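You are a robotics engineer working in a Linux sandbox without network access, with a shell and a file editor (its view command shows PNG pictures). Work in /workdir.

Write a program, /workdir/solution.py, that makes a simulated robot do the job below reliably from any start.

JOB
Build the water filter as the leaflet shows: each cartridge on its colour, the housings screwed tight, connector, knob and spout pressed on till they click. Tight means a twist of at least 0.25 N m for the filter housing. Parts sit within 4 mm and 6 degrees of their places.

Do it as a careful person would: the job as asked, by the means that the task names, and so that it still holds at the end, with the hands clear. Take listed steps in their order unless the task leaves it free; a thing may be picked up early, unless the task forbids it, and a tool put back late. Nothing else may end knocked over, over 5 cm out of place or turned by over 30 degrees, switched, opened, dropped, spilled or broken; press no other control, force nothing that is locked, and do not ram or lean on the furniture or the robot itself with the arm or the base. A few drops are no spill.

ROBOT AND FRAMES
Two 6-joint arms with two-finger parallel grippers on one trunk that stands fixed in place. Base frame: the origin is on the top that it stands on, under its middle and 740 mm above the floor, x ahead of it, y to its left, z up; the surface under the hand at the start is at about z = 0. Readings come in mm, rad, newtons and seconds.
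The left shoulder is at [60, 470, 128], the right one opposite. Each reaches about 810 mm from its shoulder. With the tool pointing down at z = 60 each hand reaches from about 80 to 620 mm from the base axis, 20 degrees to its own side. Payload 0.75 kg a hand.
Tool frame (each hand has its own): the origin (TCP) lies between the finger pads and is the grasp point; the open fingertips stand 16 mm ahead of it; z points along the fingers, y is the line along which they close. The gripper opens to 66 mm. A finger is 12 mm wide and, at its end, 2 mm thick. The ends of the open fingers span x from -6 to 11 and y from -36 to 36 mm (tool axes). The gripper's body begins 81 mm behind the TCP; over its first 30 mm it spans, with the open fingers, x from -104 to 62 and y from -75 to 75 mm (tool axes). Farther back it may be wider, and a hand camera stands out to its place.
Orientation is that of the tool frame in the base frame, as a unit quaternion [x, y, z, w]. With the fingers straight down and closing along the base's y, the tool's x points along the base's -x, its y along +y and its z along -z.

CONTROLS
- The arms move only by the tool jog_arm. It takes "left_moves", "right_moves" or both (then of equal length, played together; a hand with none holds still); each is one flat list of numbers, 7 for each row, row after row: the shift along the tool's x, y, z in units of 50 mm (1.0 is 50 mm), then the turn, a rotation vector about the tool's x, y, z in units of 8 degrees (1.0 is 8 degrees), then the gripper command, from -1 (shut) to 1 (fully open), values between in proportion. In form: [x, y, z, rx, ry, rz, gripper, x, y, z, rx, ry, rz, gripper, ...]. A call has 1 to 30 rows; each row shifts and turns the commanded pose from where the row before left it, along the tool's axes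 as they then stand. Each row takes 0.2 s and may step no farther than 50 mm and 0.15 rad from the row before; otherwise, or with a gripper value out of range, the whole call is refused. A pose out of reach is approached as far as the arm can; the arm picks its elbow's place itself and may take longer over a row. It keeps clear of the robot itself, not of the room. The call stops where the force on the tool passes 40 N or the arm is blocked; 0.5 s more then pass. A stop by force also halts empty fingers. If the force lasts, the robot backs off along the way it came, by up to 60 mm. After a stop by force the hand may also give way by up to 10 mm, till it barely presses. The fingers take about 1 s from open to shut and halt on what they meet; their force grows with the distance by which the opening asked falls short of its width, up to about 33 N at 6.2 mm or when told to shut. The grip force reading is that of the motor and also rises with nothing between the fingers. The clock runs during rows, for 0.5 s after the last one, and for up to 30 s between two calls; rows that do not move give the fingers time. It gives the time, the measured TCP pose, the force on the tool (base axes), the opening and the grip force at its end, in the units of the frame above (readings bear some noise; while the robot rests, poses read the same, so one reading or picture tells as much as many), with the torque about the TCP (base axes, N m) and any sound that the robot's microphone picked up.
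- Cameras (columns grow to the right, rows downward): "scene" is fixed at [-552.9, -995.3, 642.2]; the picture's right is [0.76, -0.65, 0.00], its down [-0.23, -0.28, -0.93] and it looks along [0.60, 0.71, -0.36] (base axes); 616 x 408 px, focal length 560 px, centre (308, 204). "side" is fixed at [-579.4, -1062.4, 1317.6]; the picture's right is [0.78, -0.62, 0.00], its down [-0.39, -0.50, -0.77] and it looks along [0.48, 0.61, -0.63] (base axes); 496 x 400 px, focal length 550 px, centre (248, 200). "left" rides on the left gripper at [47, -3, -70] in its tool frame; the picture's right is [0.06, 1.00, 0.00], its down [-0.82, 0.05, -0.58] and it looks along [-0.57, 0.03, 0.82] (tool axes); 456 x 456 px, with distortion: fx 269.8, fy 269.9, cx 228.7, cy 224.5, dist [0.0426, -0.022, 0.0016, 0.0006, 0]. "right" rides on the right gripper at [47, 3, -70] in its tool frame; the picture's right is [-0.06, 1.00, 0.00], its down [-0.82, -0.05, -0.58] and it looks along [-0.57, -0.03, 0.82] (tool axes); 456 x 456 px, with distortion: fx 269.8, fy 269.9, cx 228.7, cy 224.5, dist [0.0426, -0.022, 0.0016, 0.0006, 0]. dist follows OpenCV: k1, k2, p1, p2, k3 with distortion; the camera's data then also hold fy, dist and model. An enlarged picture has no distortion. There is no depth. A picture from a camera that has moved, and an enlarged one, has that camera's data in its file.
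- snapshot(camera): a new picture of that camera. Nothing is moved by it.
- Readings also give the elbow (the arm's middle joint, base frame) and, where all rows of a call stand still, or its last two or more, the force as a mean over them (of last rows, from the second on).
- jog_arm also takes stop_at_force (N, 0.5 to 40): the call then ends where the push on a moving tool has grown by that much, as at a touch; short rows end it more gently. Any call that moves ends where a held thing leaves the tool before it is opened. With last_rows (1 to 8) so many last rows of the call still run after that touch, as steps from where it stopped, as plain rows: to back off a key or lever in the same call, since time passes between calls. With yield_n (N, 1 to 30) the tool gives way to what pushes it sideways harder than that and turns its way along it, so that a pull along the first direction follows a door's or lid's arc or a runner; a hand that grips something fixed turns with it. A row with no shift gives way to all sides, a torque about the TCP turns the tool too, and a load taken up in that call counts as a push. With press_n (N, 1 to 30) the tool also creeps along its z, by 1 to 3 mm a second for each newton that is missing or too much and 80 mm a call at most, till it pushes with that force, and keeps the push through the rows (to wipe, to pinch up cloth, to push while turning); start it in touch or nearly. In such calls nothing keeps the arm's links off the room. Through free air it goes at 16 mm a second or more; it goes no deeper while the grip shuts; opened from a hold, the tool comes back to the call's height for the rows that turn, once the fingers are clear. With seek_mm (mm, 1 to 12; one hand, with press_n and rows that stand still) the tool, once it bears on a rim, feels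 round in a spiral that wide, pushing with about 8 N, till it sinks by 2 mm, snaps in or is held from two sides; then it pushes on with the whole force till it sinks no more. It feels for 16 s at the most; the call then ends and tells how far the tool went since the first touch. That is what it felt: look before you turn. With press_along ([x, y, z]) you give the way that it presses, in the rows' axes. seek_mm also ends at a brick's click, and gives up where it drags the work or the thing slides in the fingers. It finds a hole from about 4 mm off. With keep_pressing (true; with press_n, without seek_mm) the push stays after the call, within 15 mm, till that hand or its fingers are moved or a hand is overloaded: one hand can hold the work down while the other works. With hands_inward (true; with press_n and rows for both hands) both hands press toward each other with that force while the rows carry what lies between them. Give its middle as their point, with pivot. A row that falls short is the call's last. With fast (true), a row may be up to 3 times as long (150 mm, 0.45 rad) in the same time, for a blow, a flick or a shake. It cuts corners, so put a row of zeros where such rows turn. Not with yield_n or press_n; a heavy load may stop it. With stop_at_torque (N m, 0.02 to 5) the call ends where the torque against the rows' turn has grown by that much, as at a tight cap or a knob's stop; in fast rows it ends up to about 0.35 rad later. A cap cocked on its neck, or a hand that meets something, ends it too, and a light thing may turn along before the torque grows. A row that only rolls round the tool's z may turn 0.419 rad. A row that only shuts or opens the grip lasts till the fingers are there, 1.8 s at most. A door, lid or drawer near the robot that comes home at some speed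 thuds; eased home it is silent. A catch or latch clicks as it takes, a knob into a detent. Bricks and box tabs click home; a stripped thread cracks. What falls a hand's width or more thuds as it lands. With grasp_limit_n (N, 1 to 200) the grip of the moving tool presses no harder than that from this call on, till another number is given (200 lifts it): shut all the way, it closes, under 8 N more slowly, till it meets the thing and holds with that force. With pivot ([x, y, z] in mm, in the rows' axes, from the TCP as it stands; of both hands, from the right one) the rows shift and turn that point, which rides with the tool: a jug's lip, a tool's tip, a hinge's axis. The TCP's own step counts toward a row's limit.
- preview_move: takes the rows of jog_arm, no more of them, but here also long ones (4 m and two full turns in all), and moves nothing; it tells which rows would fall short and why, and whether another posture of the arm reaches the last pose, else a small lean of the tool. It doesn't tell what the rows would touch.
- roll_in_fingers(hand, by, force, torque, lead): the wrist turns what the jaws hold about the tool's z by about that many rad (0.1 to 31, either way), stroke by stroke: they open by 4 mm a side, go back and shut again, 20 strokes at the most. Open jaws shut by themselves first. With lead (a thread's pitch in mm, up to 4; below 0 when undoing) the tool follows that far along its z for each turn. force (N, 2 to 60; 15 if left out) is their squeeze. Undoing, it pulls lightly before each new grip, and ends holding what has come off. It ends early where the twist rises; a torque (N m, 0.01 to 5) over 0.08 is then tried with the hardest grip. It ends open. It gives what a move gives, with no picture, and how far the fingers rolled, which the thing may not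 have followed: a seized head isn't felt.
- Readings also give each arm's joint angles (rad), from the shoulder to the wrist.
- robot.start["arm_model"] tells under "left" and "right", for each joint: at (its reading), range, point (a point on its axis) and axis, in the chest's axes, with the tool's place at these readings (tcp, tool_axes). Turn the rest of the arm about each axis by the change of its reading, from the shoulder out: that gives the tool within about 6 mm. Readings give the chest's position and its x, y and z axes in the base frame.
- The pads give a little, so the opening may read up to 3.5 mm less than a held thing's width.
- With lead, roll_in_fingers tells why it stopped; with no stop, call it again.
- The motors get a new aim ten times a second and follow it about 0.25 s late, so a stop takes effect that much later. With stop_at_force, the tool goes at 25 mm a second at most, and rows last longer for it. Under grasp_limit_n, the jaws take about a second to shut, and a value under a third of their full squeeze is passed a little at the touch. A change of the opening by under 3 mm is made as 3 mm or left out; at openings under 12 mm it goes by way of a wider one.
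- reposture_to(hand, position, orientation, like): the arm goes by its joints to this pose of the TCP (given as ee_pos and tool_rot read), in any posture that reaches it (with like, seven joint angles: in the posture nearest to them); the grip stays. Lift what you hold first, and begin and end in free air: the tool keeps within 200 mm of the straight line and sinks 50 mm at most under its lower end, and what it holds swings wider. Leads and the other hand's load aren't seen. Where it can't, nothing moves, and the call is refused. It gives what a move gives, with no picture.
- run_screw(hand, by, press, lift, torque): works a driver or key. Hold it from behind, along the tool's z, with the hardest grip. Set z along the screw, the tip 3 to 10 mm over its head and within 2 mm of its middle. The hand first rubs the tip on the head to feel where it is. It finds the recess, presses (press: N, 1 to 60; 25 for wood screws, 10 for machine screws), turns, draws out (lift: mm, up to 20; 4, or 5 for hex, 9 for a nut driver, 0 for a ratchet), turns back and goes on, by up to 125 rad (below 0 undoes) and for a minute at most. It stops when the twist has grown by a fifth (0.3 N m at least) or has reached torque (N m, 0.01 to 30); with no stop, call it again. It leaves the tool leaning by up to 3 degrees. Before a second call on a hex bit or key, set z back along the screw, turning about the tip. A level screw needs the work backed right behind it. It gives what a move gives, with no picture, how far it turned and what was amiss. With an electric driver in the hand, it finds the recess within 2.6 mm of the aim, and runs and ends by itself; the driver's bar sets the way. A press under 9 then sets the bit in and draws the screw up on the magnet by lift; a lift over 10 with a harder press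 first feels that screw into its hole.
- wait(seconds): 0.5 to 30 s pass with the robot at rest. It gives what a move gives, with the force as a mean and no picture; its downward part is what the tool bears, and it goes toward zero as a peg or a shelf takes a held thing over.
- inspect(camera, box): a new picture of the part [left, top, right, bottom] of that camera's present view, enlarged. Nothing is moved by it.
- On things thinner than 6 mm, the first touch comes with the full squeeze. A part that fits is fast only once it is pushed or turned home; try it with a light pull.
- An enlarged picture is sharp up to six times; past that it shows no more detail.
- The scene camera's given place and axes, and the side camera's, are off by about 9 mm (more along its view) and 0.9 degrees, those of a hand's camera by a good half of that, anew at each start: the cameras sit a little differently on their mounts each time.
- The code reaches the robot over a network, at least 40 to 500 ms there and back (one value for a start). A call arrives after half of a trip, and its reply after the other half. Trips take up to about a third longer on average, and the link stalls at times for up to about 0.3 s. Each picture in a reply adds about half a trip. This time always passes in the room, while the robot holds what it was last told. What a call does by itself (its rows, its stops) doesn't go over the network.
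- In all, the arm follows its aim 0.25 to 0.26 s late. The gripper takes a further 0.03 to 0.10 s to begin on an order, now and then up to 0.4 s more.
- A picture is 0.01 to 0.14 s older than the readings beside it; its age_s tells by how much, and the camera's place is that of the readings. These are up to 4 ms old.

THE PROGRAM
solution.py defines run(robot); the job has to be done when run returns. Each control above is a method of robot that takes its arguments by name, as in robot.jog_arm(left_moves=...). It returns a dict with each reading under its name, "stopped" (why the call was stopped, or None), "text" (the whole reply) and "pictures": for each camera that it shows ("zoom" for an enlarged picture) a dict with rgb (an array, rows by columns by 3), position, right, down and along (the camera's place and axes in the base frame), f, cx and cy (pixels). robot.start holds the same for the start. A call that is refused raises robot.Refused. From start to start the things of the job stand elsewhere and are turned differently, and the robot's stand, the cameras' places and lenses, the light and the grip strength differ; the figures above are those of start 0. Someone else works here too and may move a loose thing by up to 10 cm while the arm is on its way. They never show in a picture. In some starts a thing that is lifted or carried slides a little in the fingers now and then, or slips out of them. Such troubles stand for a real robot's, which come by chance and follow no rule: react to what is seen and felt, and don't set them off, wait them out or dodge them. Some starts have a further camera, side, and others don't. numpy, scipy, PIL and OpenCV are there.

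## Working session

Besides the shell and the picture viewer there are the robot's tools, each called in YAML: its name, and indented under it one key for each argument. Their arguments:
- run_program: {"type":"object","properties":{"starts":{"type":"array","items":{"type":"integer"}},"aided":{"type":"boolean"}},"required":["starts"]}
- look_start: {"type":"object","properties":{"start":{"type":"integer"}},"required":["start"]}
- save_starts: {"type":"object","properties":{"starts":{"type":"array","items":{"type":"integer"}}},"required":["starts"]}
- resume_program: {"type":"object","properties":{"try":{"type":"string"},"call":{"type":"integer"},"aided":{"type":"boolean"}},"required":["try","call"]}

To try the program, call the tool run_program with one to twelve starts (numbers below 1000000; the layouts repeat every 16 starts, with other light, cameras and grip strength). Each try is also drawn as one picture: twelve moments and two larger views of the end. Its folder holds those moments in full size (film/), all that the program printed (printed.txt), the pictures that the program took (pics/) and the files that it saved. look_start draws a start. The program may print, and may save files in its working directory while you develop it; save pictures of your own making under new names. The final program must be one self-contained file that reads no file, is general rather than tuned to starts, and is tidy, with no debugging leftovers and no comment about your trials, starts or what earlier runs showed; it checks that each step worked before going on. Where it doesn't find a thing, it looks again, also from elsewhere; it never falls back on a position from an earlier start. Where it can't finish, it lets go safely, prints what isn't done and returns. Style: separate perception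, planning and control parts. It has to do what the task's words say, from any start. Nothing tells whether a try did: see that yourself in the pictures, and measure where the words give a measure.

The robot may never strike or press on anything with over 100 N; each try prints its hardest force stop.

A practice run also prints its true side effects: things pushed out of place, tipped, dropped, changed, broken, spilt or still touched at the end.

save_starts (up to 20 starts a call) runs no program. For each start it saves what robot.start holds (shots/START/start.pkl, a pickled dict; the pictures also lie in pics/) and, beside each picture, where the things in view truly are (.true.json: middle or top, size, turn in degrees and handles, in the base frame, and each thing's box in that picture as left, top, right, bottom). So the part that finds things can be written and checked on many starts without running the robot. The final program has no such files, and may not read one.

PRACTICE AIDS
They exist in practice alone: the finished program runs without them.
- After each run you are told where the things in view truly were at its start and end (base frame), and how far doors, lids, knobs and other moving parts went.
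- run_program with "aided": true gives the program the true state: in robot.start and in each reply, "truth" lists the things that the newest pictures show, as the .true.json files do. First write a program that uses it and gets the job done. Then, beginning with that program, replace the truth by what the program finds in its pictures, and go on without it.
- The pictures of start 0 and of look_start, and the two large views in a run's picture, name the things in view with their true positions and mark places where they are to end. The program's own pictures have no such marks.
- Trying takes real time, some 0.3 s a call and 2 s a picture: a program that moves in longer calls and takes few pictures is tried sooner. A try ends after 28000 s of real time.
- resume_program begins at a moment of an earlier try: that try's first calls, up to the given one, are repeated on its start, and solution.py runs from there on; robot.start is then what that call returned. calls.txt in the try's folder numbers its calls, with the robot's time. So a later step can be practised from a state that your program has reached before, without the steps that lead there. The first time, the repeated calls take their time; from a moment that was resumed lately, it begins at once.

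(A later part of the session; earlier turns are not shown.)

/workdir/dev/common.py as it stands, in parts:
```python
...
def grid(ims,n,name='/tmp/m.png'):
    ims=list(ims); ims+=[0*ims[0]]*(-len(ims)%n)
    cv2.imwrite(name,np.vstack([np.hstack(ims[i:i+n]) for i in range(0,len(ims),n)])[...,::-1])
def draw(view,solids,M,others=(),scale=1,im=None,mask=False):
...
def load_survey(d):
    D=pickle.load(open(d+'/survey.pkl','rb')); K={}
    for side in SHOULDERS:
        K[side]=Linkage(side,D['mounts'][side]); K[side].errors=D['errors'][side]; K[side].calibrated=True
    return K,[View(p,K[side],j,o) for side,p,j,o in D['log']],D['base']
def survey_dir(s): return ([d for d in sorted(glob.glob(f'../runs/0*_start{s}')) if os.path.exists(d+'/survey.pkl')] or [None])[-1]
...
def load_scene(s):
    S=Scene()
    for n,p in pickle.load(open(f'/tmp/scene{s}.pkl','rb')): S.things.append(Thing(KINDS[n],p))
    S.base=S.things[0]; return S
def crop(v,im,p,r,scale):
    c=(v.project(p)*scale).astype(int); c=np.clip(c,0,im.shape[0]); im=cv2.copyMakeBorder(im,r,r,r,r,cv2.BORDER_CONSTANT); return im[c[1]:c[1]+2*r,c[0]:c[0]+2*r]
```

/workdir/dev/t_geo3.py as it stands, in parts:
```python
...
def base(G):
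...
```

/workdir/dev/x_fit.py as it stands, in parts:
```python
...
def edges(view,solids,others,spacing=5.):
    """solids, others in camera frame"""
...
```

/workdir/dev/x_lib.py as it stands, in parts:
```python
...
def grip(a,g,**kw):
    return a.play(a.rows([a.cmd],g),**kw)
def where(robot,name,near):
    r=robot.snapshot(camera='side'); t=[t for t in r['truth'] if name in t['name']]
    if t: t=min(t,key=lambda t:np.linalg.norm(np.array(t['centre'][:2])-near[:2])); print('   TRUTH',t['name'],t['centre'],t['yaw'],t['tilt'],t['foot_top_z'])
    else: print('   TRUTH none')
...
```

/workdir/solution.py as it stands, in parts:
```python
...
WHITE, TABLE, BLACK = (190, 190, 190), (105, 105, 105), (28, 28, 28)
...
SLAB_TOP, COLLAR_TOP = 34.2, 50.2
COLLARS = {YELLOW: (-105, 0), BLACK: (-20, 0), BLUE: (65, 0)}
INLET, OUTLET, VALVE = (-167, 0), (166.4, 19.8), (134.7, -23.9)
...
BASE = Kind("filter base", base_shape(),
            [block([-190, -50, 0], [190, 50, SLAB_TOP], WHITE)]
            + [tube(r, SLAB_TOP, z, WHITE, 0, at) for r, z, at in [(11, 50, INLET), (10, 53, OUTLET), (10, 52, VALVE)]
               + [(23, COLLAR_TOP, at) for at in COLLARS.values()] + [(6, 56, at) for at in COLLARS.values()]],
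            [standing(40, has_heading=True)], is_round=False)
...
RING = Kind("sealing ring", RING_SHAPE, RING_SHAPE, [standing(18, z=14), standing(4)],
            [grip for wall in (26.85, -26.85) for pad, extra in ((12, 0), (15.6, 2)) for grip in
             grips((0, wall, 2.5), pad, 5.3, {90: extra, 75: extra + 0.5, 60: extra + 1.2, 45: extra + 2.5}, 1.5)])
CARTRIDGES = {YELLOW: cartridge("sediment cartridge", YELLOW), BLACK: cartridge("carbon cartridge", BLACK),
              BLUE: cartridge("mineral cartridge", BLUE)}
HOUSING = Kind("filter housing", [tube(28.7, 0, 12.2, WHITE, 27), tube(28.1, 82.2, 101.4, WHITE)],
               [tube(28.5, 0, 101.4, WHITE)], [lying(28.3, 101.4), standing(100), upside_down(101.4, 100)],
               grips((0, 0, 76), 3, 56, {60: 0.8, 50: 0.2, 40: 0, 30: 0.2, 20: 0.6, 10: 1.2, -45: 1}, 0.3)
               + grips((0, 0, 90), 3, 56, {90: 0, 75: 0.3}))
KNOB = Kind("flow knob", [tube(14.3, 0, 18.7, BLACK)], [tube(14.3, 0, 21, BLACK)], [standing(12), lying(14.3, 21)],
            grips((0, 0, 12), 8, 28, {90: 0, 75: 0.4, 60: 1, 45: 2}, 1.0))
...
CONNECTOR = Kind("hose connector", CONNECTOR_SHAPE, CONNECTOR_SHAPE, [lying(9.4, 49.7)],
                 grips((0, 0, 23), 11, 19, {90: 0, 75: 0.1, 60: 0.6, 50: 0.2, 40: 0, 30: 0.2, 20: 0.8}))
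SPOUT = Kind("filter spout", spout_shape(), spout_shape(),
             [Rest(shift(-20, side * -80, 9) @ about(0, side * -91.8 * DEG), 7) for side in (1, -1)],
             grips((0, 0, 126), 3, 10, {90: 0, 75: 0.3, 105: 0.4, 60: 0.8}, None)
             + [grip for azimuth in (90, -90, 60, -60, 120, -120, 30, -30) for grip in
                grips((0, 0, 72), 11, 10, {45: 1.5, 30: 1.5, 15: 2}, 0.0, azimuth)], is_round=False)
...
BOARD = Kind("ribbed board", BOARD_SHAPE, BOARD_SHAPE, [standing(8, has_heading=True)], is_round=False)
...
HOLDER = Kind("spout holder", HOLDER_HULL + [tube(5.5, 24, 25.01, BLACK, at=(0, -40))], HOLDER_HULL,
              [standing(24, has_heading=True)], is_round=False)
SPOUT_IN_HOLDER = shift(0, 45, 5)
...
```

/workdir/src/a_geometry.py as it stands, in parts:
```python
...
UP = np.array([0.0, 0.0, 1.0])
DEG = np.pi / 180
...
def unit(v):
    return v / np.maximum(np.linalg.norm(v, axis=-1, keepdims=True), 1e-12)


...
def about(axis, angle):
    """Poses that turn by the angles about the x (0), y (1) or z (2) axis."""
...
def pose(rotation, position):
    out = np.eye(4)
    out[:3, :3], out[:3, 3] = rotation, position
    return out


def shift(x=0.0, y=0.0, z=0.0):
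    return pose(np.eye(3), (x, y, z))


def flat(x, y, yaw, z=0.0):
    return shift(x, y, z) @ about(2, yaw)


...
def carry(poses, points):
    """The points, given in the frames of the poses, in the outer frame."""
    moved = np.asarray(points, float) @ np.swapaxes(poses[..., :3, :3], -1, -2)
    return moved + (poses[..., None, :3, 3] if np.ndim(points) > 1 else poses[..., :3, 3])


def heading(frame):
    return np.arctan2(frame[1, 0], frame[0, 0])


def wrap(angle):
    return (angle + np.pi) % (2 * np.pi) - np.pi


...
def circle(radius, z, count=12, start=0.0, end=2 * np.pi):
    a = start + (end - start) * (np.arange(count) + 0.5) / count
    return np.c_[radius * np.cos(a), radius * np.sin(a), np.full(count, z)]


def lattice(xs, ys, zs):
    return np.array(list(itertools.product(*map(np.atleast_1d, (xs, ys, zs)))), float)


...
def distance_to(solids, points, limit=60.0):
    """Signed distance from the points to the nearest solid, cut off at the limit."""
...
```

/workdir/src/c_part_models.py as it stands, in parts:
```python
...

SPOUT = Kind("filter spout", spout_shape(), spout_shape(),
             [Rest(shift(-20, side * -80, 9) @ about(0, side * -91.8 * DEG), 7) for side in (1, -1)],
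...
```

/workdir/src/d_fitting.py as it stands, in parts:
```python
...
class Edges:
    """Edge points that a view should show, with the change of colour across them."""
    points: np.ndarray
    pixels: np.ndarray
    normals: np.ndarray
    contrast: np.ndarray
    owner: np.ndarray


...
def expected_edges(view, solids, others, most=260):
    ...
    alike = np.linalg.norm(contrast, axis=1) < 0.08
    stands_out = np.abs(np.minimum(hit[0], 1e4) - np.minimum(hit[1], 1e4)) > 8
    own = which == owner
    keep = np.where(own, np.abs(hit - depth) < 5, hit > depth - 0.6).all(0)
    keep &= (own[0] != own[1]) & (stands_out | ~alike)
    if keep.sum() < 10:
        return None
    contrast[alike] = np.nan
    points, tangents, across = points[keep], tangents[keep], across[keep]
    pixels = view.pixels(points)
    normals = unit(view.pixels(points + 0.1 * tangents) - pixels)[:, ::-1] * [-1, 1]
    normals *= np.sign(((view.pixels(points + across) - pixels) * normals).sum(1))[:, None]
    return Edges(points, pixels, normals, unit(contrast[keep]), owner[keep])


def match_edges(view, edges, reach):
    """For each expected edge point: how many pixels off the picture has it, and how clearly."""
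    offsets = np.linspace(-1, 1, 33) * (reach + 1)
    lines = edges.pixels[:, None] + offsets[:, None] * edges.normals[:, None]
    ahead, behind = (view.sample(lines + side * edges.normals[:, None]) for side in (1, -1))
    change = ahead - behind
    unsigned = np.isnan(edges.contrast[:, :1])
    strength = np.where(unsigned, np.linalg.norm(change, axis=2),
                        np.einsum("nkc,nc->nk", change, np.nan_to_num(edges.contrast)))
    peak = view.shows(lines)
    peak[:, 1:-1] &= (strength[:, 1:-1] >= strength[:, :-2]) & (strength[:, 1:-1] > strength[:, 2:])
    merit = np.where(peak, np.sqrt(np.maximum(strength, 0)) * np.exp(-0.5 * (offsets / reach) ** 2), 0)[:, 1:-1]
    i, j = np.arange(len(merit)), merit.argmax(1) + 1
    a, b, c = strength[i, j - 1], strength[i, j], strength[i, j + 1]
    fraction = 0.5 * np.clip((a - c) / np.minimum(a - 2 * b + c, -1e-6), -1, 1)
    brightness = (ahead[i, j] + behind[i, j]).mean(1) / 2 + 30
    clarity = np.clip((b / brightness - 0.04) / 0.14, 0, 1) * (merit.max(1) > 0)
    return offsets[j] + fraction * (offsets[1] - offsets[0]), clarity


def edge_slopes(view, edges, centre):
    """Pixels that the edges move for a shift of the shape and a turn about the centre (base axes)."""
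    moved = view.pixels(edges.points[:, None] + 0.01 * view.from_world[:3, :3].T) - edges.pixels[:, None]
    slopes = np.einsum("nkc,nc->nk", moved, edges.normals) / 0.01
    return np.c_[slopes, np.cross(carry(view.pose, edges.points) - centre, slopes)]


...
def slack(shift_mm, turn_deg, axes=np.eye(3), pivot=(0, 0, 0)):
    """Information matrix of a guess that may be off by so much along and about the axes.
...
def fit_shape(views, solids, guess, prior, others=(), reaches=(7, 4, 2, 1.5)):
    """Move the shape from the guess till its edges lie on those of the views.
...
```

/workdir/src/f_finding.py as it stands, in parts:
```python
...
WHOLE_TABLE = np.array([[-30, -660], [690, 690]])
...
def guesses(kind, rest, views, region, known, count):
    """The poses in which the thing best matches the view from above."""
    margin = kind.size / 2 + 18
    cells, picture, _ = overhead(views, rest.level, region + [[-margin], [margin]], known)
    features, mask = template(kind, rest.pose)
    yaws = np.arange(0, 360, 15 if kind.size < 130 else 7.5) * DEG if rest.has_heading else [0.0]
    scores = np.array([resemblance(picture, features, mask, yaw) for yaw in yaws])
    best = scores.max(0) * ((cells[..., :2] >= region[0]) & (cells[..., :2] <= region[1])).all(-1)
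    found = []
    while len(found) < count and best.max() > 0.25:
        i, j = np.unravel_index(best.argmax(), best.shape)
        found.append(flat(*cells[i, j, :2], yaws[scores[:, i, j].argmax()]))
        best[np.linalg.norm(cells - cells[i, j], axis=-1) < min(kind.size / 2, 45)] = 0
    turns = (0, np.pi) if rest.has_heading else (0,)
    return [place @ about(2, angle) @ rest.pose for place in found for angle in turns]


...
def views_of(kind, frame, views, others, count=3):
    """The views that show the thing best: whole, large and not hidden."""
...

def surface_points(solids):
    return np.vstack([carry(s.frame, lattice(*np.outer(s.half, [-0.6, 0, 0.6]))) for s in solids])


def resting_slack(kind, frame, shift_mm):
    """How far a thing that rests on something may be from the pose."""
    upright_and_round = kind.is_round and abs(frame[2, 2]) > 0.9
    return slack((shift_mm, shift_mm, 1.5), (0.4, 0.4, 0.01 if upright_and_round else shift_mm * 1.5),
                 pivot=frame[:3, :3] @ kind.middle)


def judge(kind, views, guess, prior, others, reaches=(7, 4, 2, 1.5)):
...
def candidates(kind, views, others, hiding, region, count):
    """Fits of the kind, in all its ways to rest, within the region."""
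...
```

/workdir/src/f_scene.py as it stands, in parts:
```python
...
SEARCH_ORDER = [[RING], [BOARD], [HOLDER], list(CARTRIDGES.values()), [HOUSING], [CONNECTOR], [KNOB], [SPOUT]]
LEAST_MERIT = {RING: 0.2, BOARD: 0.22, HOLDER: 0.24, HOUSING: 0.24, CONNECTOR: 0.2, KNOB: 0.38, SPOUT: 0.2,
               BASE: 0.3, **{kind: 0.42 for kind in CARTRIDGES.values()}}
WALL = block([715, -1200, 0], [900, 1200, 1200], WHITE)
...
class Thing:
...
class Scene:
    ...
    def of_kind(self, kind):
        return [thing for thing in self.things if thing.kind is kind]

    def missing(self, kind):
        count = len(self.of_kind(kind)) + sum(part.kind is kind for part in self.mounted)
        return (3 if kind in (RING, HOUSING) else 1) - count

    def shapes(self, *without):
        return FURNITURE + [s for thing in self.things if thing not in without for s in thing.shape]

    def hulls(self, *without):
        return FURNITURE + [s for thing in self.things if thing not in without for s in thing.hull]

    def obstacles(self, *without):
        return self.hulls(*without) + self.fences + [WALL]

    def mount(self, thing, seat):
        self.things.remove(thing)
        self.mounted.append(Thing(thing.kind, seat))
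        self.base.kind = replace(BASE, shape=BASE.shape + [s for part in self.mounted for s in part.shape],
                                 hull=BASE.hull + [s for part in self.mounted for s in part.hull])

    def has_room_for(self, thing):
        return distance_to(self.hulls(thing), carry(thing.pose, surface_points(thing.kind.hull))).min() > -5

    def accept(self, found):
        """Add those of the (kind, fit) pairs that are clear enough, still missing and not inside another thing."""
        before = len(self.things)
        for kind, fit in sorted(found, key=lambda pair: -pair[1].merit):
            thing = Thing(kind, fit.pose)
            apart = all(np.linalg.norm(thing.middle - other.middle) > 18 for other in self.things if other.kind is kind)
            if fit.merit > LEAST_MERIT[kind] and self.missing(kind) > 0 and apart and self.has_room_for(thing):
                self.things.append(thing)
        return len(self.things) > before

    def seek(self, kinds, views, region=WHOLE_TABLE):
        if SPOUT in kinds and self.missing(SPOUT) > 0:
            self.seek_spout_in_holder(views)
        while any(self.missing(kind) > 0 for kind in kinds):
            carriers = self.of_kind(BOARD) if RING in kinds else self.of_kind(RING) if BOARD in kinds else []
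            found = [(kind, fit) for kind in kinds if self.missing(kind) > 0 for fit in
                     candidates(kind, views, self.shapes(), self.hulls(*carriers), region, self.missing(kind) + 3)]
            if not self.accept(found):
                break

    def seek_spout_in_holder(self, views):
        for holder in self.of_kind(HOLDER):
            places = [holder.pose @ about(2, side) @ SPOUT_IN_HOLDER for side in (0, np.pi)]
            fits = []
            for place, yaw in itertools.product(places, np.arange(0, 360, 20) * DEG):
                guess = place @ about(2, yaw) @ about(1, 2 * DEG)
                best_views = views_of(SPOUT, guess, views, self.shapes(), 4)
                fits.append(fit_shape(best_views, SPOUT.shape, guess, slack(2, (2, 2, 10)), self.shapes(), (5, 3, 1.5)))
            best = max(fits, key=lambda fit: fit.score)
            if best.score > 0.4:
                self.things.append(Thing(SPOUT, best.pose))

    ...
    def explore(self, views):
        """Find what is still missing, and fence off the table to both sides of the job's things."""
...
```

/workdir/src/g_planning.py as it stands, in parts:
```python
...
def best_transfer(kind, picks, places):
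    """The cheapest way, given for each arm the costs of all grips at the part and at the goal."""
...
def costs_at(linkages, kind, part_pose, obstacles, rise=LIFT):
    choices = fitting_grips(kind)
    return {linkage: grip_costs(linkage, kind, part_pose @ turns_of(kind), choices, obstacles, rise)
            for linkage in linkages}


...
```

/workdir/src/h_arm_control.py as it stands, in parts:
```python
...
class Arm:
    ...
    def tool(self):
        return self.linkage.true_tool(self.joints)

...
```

View /tmp/m.png

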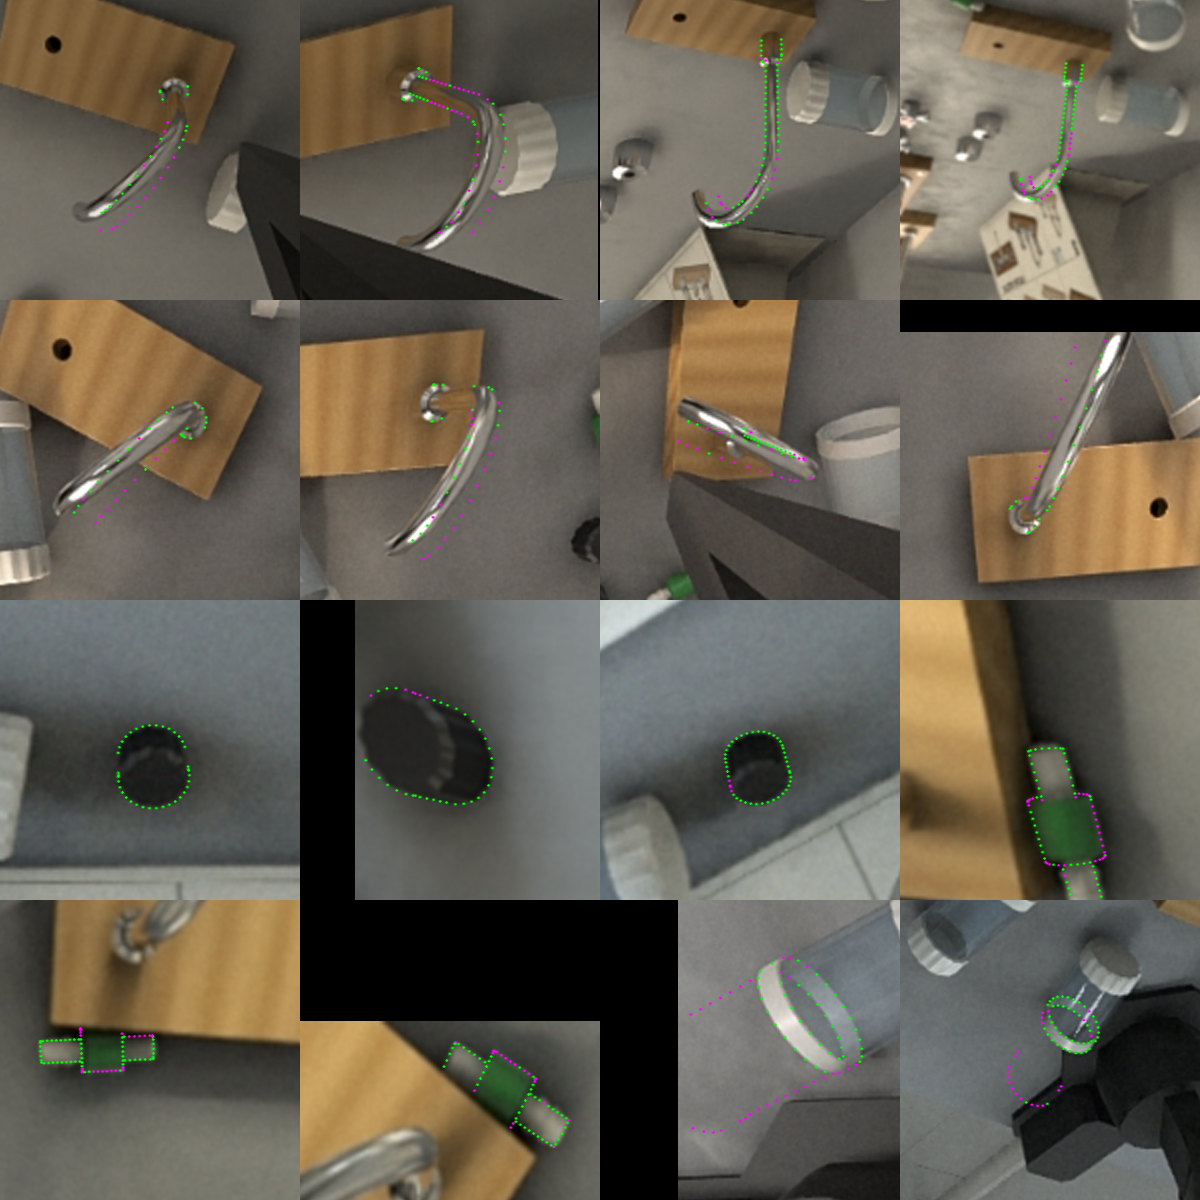

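```bash
cd /workdir && python - <<'EOF'
p='src/d_fitting.py'; s=open(p).read()
s=s.replace('''    """Edge points that a view should show, with the change of colour across them."""
    points: np.ndarray
    pixels: np.ndarray
    normals: np.ndarray
    contrast: np.ndarray
    owner: np.ndarray
''','''    """Edge points that a view should show, with the change of colour along their outward normals."""
    points: np.ndarray
    pixels: np.ndarray
    normals: np.ndarray
    contrast: np.ndarray
    shiny: np.ndarray
''')
s=s.replace('''    points, tangents, across = points[keep], tangents[keep], across[keep]
''','''    outward = np.where(own[0], -1, 1)[:, None]
    points, tangents, across, contrast = (a[keep] for a in (points, tangents, outward * across, outward * contrast))
''')
s=s.replace("return Edges(points, pixels, normals, unit(contrast[keep]), owner[keep])","return Edges(points, pixels, normals, unit(contrast), np.isnan(colours[owner[keep], :1]))")
a=s.index("    merit = np.where(peak, np.sqrt"); b=s.index("def edge_slopes")
s=s[:a]+'''    clarity = peak * np.clip((strength / ((ahead + behind).mean(2) / 2 + 30) - 0.04) / 0.14, 0, 1)
    # Highlights on chrome are stronger than its outline, so there the outermost clear edge counts.
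    farther_out = np.maximum.accumulate(clarity[:, :1:-1], 1)[:, ::-1]
    merit = np.where(edges.shiny, clarity[:, 1:-1] * (1 - 0.8 * farther_out),
                     np.sqrt(np.maximum(peak * strength, 0))[:, 1:-1]) * np.exp(-0.5 * (offsets[1:-1] / reach) ** 2)
    i, j = np.arange(len(merit)), merit.argmax(1) + 1
    a, b, c = strength[i, j - 1], strength[i, j], strength[i, j + 1]
    fraction = 0.5 * np.clip((a - c) / np.minimum(a - 2 * b + c, -1e-6), -1, 1)
    return offsets[j] + fraction * (offsets[1] - offsets[0]), clarity[i, j]


'''+s[b:]
open(p,'w').write(s)
p='src/f_finding.py'; s=open(p).read()
s=s.replace("""    turns = (0, np.pi) if rest.has_heading else (0,)
""","""    turns = np.arange(0, 360, 180 if kind.size > 70 else 45) * DEG if rest.has_heading else [0.0]
""")
s=s.replace("lattice(*np.outer(s.half, [-0.6, 0, 0.6]))","lattice(*np.outer(s.half * [0.6, 0.6, 0.92], [-1, 0, 1]))")
open(p,'w').write(s)
p='src/f_scene.py'; s=open(p).read()
s=s.replace("region, self.missing(kind) + 3)]","region, 4 if kind.size > 70 else 9)]")
s=s.replace("np.arange(0, 360, 20) * DEG","np.arange(0, 360, 15) * DEG")
open(p,'w').write(s)
EOF
cd dev; (python t12.py 0 1 2 3 4 5 6 7 > /tmp/a.txt &  python t12.py 8 9 10 11 12 13 15 > /tmp/b.txt; wait); cat /tmp/a.txt /tmp/b.txt | sed 's/0\././g; s/ring.*car [0-9]*\/[.0-9]*,//'
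```

```text
0 37s  hous 3/.35, hous 2/.34, hous 8/.25, conn 9/.31, knob 6/.41, !!spou 55/.00 y-132 t2.2 MISSING []
1 39s  hous 3/.60, hous 3/.38, hous 3/.30, conn 2/.46, knob 3/.64, spou 3/.00 y-1 t2.8 MISSING []
2 40s  hous 12/.67, hous 4/.55, hous 7/.42, conn 13/.61, knob 6/.65, spou 7/.00 y-0 t2.4 MISSING []
3 38s  sed 2/.67, hous 1/.62, hous 4/.60, hous 2/.45, conn 4/.39, knob 2/.69, spou 6/.00 y-0 t2.5 MISSING []
4 41s  hous 4/.61, hous 3/.58, hous 3/.43, conn 4/.57, knob 2/.82, spou 7/.00 y-1 t2.6 MISSING []
5 36s  sed 1/.63, min 1/.62, hous 1/.60, hous 0/.53, hous 2/.48, conn 2/.60, knob 1/.72, spou 5/.00 y1 t2.7 MISSING []
6 40s  hous 2/.49, hous 1/.44, hous 2/.38, conn 3/.36, knob 2/.76, spou 2/.00 y0 t3.1 MISSING []
7 46s  sed 5/.69, min 5/.67, hous 3/.62, hous 3/.50, hous 5/.59, conn 4/.43, knob 2/.69, spou 2/.00 y1 t2.6 MISSING []
8 38s  sed 6/.61, min 7/.55, hous 7/.60, hous 9/.48, hous 9/.39, conn 6/.62, knob 8/.78, spou 7/.00 y1 t2.6 MISSING []
9 37s  sed 3/.70, hous 3/.49, hous 2/.42, hous 4/.41, conn 2/.57, knob 2/.79, spou 12/.00 y14 t2.4 MISSING []
10 45s  sed 3/.69, hous 4/.59, hous 2/.55, conn 3/.53, knob 4/.54, spou 11/.00 y-21 t2.3 MISSING ['filter housing']
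11 39s  sed 5/.74, min 4/.73, hous 5/.60, hous 3/.34, hous 4/.32, conn 5/.58, knob 3/.67, spou 5/.00 y2 t2.8 MISSING []
12 40s  sed 2/.73, min 1/.70, hous 1/.59, hous 1/.37, hous 1/.37, conn 2/.50, knob 1/.61, spou 3/.00 y1 t2.8 MISSING []
13 43s  min 4/.71, hous 4/.53, hous 5/.35, !!hous 94/.34, conn 3/.60, knob 5/.78, spou 4/.00 y-0 t3.0 MISSING []
15 44s  hous 9/.52, hous 8/.51, hous 8/.39, conn 9/.43, knob 7/.79, spou 6/.00 y-2 t2.6 MISSING []
```

```bash
cd /workdir && python - <<'EOF'
p='src/f_scene.py'; s=open(p).read()
a=s.index("    def has_room_for"); b=s.index("    def seek(self")
s=s[:a]+'''    def accept(self, found):
        """Add those of the (kind, fit) pairs that are clear enough, still missing and not inside another thing."""
        old, new = self.hulls(), []
        for kind, fit in sorted(found, key=lambda pair: -pair[1].merit):
            points = carry(fit.pose, surface_points(kind.hull))
            has_room = distance_to(old, points).min() > -4 and distance_to(new, points).min() > 5
            if fit.merit > LEAST_MERIT[kind] and self.missing(kind) > 0 and has_room:
                self.things.append(Thing(kind, fit.pose))
                new += self.things[-1].hull
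        return bool(new)

'''+s[b:]
open(p,'w').write(s)
p='src/f_finding.py'; s=open(p).read()
a=s.index("def surface_points"); b=s.index("def resting_slack")
s=s[:a]+'''def surface_points(solids):
    """Points spread through the solids, a little under their surface."""
    def section(s):
        if s.is_round:
            return circle(max(0.85 * s.radius, (s.radius + s.bore) / 2), 0, 8)
        return lattice(*np.outer(s.half[:2], [-0.85, 0, 0.85]), 0)

    return np.vstack([carry(s.frame, section(s) + z * s.half[2] * UP) for s in solids for z in (-0.9, 0, 0.9)])


'''+s[b:]
open(p,'w').write(s)
EOF
cd dev && cat > t14.py <<'EOF'
exec(open('common.py').read()); from t_lay import ALL
for s in map(int,sys.argv[1:]):
    d=survey_dir(s)
    if not d: continue
    K,V,B=load_survey(d); S=load_scene(s); out=[]
    for kind in [RING,BOARD,HOLDER,CARTRIDGES[BLACK],HOUSING,CONNECTOR,KNOB]:
        F=candidates(kind,V,S.shapes(),S.hulls(),WHOLE_TABLE,4 if kind.size>70 else 9)
        F=[f for f in F if distance_to(S.hulls(),carry(f.pose,surface_points(kind.hull))).min()>-4]
        f=max(F,key=lambda f:f.merit,default=None)
        if f: out.append('%s %.2f*%.2f(%.0f,%.0f)'%(kind.name.split()[-1][:4],f.score,f.likeness,*carry(f.pose,kind.middle)[:2]))
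    print(s,' '.join(out),flush=True)
EOF
(python t14.py 0 1 2 3 4 5 6 7 > /tmp/a.txt &  python t14.py 8 9 10 11 12 13 15 > /tmp/b.txt; wait); cat /tmp/a.txt /tmp/b.txt | sed 's/0\././g'
```

```text
0 cart .39*.45(282,-632) hous .26*.29(559,-570) conn .14*.38(171,-219) knob .53*.42(25,51)
1 hold .12*.26(94,688) cart .20*.30(151,677) hous .08*.21(625,575) conn .29*.26(266,-594) knob .60*.58(270,-584)
2 hold .10*.23(300,-622) cart .25*.50(283,-576) hous .32*.34(561,-577) conn .27*.26(259,-514) knob .48*.46(253,-581)
3 cart .82*.78(446,275) hous .11*.21(220,342) conn .25*.31(538,641) knob .55*.50(264,-584)
4 cart .20*.39(310,369) hous .22*.52(193,351) conn .22*.25(226,-538) knob .54*.49(230,-533)
5 cart .27*.55(288,-667) hous .09*.65(189,-382) conn .20*.27(272,-488) knob .51*.52(259,-582)
6 cart .19*.63(324,256) hous .22*.27(-32,-370) conn .22*.32(272,-489) knob .53*.55(374,-473)
7 cart .33*.64(286,280) hous .11*.37(84,324) conn .18*.43(378,-190) knob .55*.58(259,-584)
8 boar .14*.47(137,688) hold .10*.33(110,643) cart .60*.39(366,20) hous .17*.30(-27,-363) conn .23*.45(529,175) knob .61*.51(261,-589)
9 cart .07*.47(404,390) hous .16*.23(-30,-366) conn .18*.57(165,-408) knob .49*.50(261,-582)
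10 cart .33*.57(296,-618) hous .56*.22(278,-211) conn .22*.50(498,35) knob .56*.51(269,-532)
11 cart .32*.60(292,-572) hous .27*.33(-30,-370) conn .27*.24(374,-500) knob .52*.57(375,-468)
12 cart .32*.28(247,-583) hous .07*.48(1,678) conn .19*.54(481,401) knob .34*.57(511,-49)
13 hold .07*.15(87,687) cart .18*.51(257,188) hous .14*.56(142,-332) conn .18*.26(217,-541) knob .53*.47(221,-535)
15 cart .20*.21(153,690) hous .19*.21(549,-656) conn .14*.57(477,-235) knob .54*.57(239,-112)
```

```bash
cd /workdir && python - <<'EOF'
p='src/f_finding.py'; s=open(p).read()
s=s.replace("""        if s.is_round:
            return circle(max(0.85 * s.radius, (s.radius + s.bore) / 2), 0, 8)
""","""        if s.is_round:
            return np.vstack([circle((s.radius + s.bore) / 2, 0, 3) * bool(s.bore), circle(0.88 * s.radius, 0, 8)])
""")
open(p,'w').write(s)
p='src/f_scene.py'; s=open(p).read()
s=s.replace("""LEAST_MERIT = {RING: 0.2, BOARD: 0.22, HOLDER: 0.24, HOUSING: 0.24, CONNECTOR: 0.2, KNOB: 0.38, SPOUT: 0.2,
               BASE: 0.3, **{kind: 0.42 for kind in CARTRIDGES.values()}}""","""LEAST_MERIT = {RING: 0.18, BOARD: 0.2, HOLDER: 0.2, HOUSING: 0.16, CONNECTOR: 0.18, KNOB: 0.38, SPOUT: 0.2,
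               BASE: 0.3, **{kind: 0.4 for kind in CARTRIDGES.values()}}""")
s=s.replace("""            if fit.merit > LEAST_MERIT[kind] and self.missing(kind) > 0 and has_room:
""","""            has_room &= all(np.linalg.norm(other.middle - points.mean(0)) > 18 for other in self.of_kind(kind))
            if fit.merit > LEAST_MERIT[kind] and self.missing(kind) > 0 and has_room:
""")
open(p,'w').write(s)
EOF
cd dev && cat > t15.py <<'EOF'
exec(open('common.py').read()); from t_lay import ALL
ims=[]
for s in (0,9,10):
    K,V,B=load_survey(survey_dir(s)); S=load_scene(s); th=S.of_kind(SPOUT)[0]; S.things.remove(th); h=S.of_kind(HOLDER)[0]
    T=[x for x in ALL[s] if 'spout' in x['name'] and 'holder' not in x['name']][0]; out=[]
    for dy in (-132,-30,-20,-10,0,10,20,30):
        g=h.pose@SPOUT_IN_HOLDER; g=flat(g[0,3],g[1,3],(T['yaw']-90+dy)*DEG,4)@about(1,2*DEG)
        vs=views_of(SPOUT,g,V,S.shapes(),4); f=fit_shape(vs,SPOUT.shape,g,slack(2,(2,2,10)),S.shapes(),(5,3,1.5))
        out.append('%d>%.0f %.2f %d'%(dy,wrap(heading(f.pose)-(T['yaw']-90)*DEG)/DEG,f.score,f.count))
        if dy==0: ims+=[crop(v,draw(v,SPOUT.shape,f.pose,S.shapes(),2),carry(f.pose,SPOUT.middle),150,2) for v in vs]
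    print(s,out)
grid(ims,4)
EOF
python t15.py
```

```text
0 ['-132>-141 0.58 211', '-30>-34 0.48 207', '-20>-21 0.51 228', '-10>-8 0.60 245', '0>3 0.49 261', '10>13 0.55 247', '20>30 0.41 241', '30>37 0.33 238']
9 ['-132>-133 0.42 165', '-30>-31 0.36 201', '-20>-25 0.40 200', '-10>-9 0.47 203', '0>-1 0.54 199', '10>8 0.57 204', '20>17 0.51 204', '30>34 0.43 197']
10 ['-132>-140 0.56 260', '-30>-34 0.63 257', '-20>-23 0.49 231', '-10>-10 0.69 262', '0>-3 0.67 277', '10>7 0.63 261', '20>12 0.60 265', '30>26 0.55 254']
```

View /tmp/m.png

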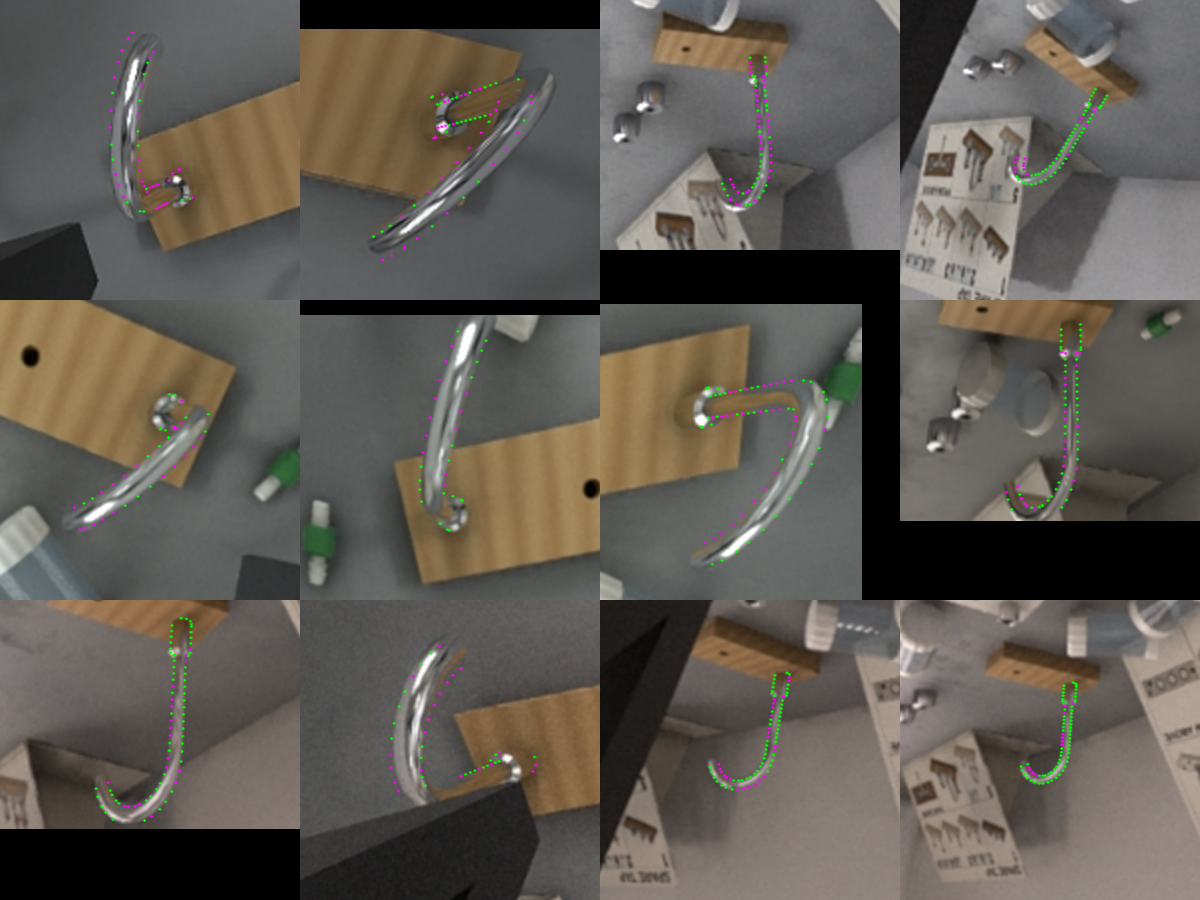

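```bash
cd /workdir/dev; (python t12.py 0 1 2 3 4 5 6 7 > /tmp/a.txt &  python t12.py 8 9 10 11 12 13 15 > /tmp/b.txt; wait); cat /tmp/a.txt /tmp/b.txt | grep -o '^[0-9]* \|!![a-z]* [0-9]*\|MISSING.*' | tr '\n' ' '; echo
cat > t16.py <<'EOF'
exec(open('common.py').read()); from t_lay import ALL
STEPS=[(RING,shift(*at,SLAB_TOP),36) for at in COLLARS.values()]+[(CARTRIDGES[c],shift(*at,SLAB_TOP),40) for c,at in COLLARS.items()]+[(HOUSING,shift(*at,48),100) for at in COLLARS.values()]+[(KNOB,shift(*VALVE,40),30),(CONNECTOR,shift(*INLET,36),30),(SPOUT,flat(*OUTLET,-90*DEG,36),35)]
for s in map(int,sys.argv[1:]):
    d=survey_dir(s)
    if not d: continue
    K,V,B=load_survey(d); S=load_scene(s); S.explore([]) if 0 else None; S.fences=[]; t=time.time(); out=[]; L=list(K.values())
    sp=S.of_kind(SPOUT)[0]; T=[x for x in ALL[s] if x['name']=='filter spout'][0]; sp.pose=flat(*sp.pose[:2,3],(T['yaw']-90)*DEG,4)@about(1,2.7*DEG)
    for kind,seat,rise in STEPS:
        best=None
        for th in S.of_kind(kind):
            places=costs_at(L,kind,S.base.pose@seat,S.obstacles(th),rise); picks=costs_at(L,kind,th.pose,S.obstacles(th))
            tr=best_transfer(kind,picks,places)
            if best is None or tr.cost<best[0].cost: best=tr,th,picks,places
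        tr,th,picks,places=best
        if np.isfinite(tr.cost):
            out.append('%s:%s%.0f/%.1f'%(kind.name.split()[-1][:3],'LR'[L.index(tr.linkage)],np.degrees(np.arcsin(-tr.grip.tool[2,2])),tr.cost))
        else: out.append('%s:NONE(pick %s place %s)'%(kind.name.split()[-1][:3],[int(np.isfinite(picks[l]).any()) for l in L],[int(np.isfinite(places[l]).any()) for l in L]))
        S.mount(th,seat if kind is not HOUSING else seat@shift(z=-9))
    print(s,'%.0fs'%(time.time()-t),' '.join(out),flush=True)
EOF
(python t16.py 0 1 2 3 4 5 6 7 > /tmp/a.txt &  python t16.py 8 9 10 11 12 13 15 > /tmp/b.txt; wait); cat /tmp/a.txt /tmp/b.txt
```

```text
0  !!spou 55 MISSING [] 1  MISSING [] 2  !!min 16 MISSING [] 3  MISSING [] 4  MISSING [] 5  MISSING [] 6  MISSING [] 7  MISSING [] 8  MISSING [] 9  MISSING [] 10  !!spou 29 MISSING ['filter housing'] 11  MISSING [] 12  MISSING [] 13  MISSING [] 15  MISSING [] 
0 7s rin:NONE(pick [1, 0] place [0, 0]) rin:NONE(pick [1, 0] place [0, 0]) rin:NONE(pick [1, 0] place [0, 0]) car:L90/0.2 car:L90/0.3 car:L90/0.2 hou:R30/0.9 hou:L40/1.0 hou:R10/3.0 kno:L75/1.7 con:NONE(pick [1, 0] place [1, 0]) spo:NONE(pick [0, 1] place [1, 0])
1 9s rin:NONE(pick [1, 0] place [0, 0]) rin:NONE(pick [1, 0] place [0, 0]) rin:NONE(pick [1, 0] place [0, 0]) car:L90/0.2 car:L75/0.5 car:R90/0.2 hou:R30/1.3 hou:R10/2.3 hou:R10/3.4 kno:R90/0.9 con:R30/4.7 spo:R90/0.3
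2 8s rin:NONE(pick [1, 0] place [0, 0]) rin:NONE(pick [1, 0] place [0, 0]) rin:NONE(pick [1, 0] place [0, 0]) car:L90/0.2 car:L90/0.2 car:L90/0.2 hou:L30/1.3 hou:R40/1.0 hou:R30/0.9 kno:R90/0.9 con:NONE(pick [0, 0] place [1, 0]) spo:R75/0.7
3 8s rin:NONE(pick [1, 0] place [0, 0]) rin:NONE(pick [1, 0] place [0, 0]) rin:NONE(pick [1, 0] place [0, 0]) car:L90/0.2 car:L90/0.2 car:L75/0.4 hou:L20/1.6 hou:R20/2.3 hou:R10/1.9 kno:R90/1.2 con:L40/1.7 spo:R90/0.3
4 9s rin:NONE(pick [1, 0] place [0, 0]) rin:NONE(pick [1, 0] place [0, 0]) rin:NONE(pick [1, 0] place [0, 0]) car:L90/0.2 car:L90/0.2 car:L75/0.4 hou:R50/1.6 hou:R40/1.2 hou:R20/2.0 kno:R90/0.9 con:NONE(pick [0, 0] place [1, 0]) spo:R90/0.3
5 9s rin:NONE(pick [1, 0] place [0, 0]) rin:NONE(pick [1, 0] place [0, 0]) rin:NONE(pick [1, 0] place [0, 0]) car:L90/0.2 car:L75/0.4 car:L90/0.2 hou:R40/0.6 hou:R20/1.5 hou:NONE(pick [0, 1] place [1, 0]) kno:NONE(pick [0, 1] place [1, 0]) con:R40/1.4 spo:NONE(pick [0, 1] place [1, 0])
6 8s rin:NONE(pick [1, 0] place [0, 0]) rin:NONE(pick [1, 0] place [0, 0]) rin:NONE(pick [1, 0] place [0, 0]) car:L90/0.2 car:L90/0.2 car:L75/0.4 hou:R40/2.3 hou:R20/1.3 hou:R20/1.5 kno:R75/2.3 con:NONE(pick [0, 0] place [1, 0]) spo:R90/0.7
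7 8s rin:NONE(pick [1, 0] place [0, 0]) rin:NONE(pick [1, 0] place [0, 0]) rin:NONE(pick [1, 0] place [0, 0]) car:L90/0.2 car:L90/0.2 car:L90/0.3 hou:R40/2.7 hou:R30/1.9 hou:R10/1.9 kno:R90/0.9 con:NONE(pick [0, 1] place [1, 0]) spo:R90/0.3
8 9s rin:NONE(pick [1, 0] place [0, 0]) rin:NONE(pick [1, 0] place [0, 0]) rin:NONE(pick [1, 0] place [0, 0]) car:L75/0.4 car:L75/0.4 car:R60/0.7 hou:R40/0.9 hou:R30/1.3 hou:R20/2.0 kno:R90/0.9 con:NONE(pick [0, 1] place [1, 0]) spo:R90/0.3
9 9s rin:NONE(pick [1, 0] place [0, 0]) rin:NONE(pick [1, 0] place [0, 0]) rin:NONE(pick [1, 0] place [0, 0]) car:L90/0.2 car:L90/0.2 car:L90/0.2 hou:R50/0.9 hou:R30/1.0 hou:R50/1.4 kno:R75/1.6 con:NONE(pick [0, 1] place [1, 0]) spo:R90/0.3Traceback (most recent call last):
  File "/workdir/dev/t16.py", line 14, in <module>
    tr,th,picks,places=best
    ^^^^^^^^^^^^^^^^^^
TypeError: cannot unpack non-iterable NoneType object
```

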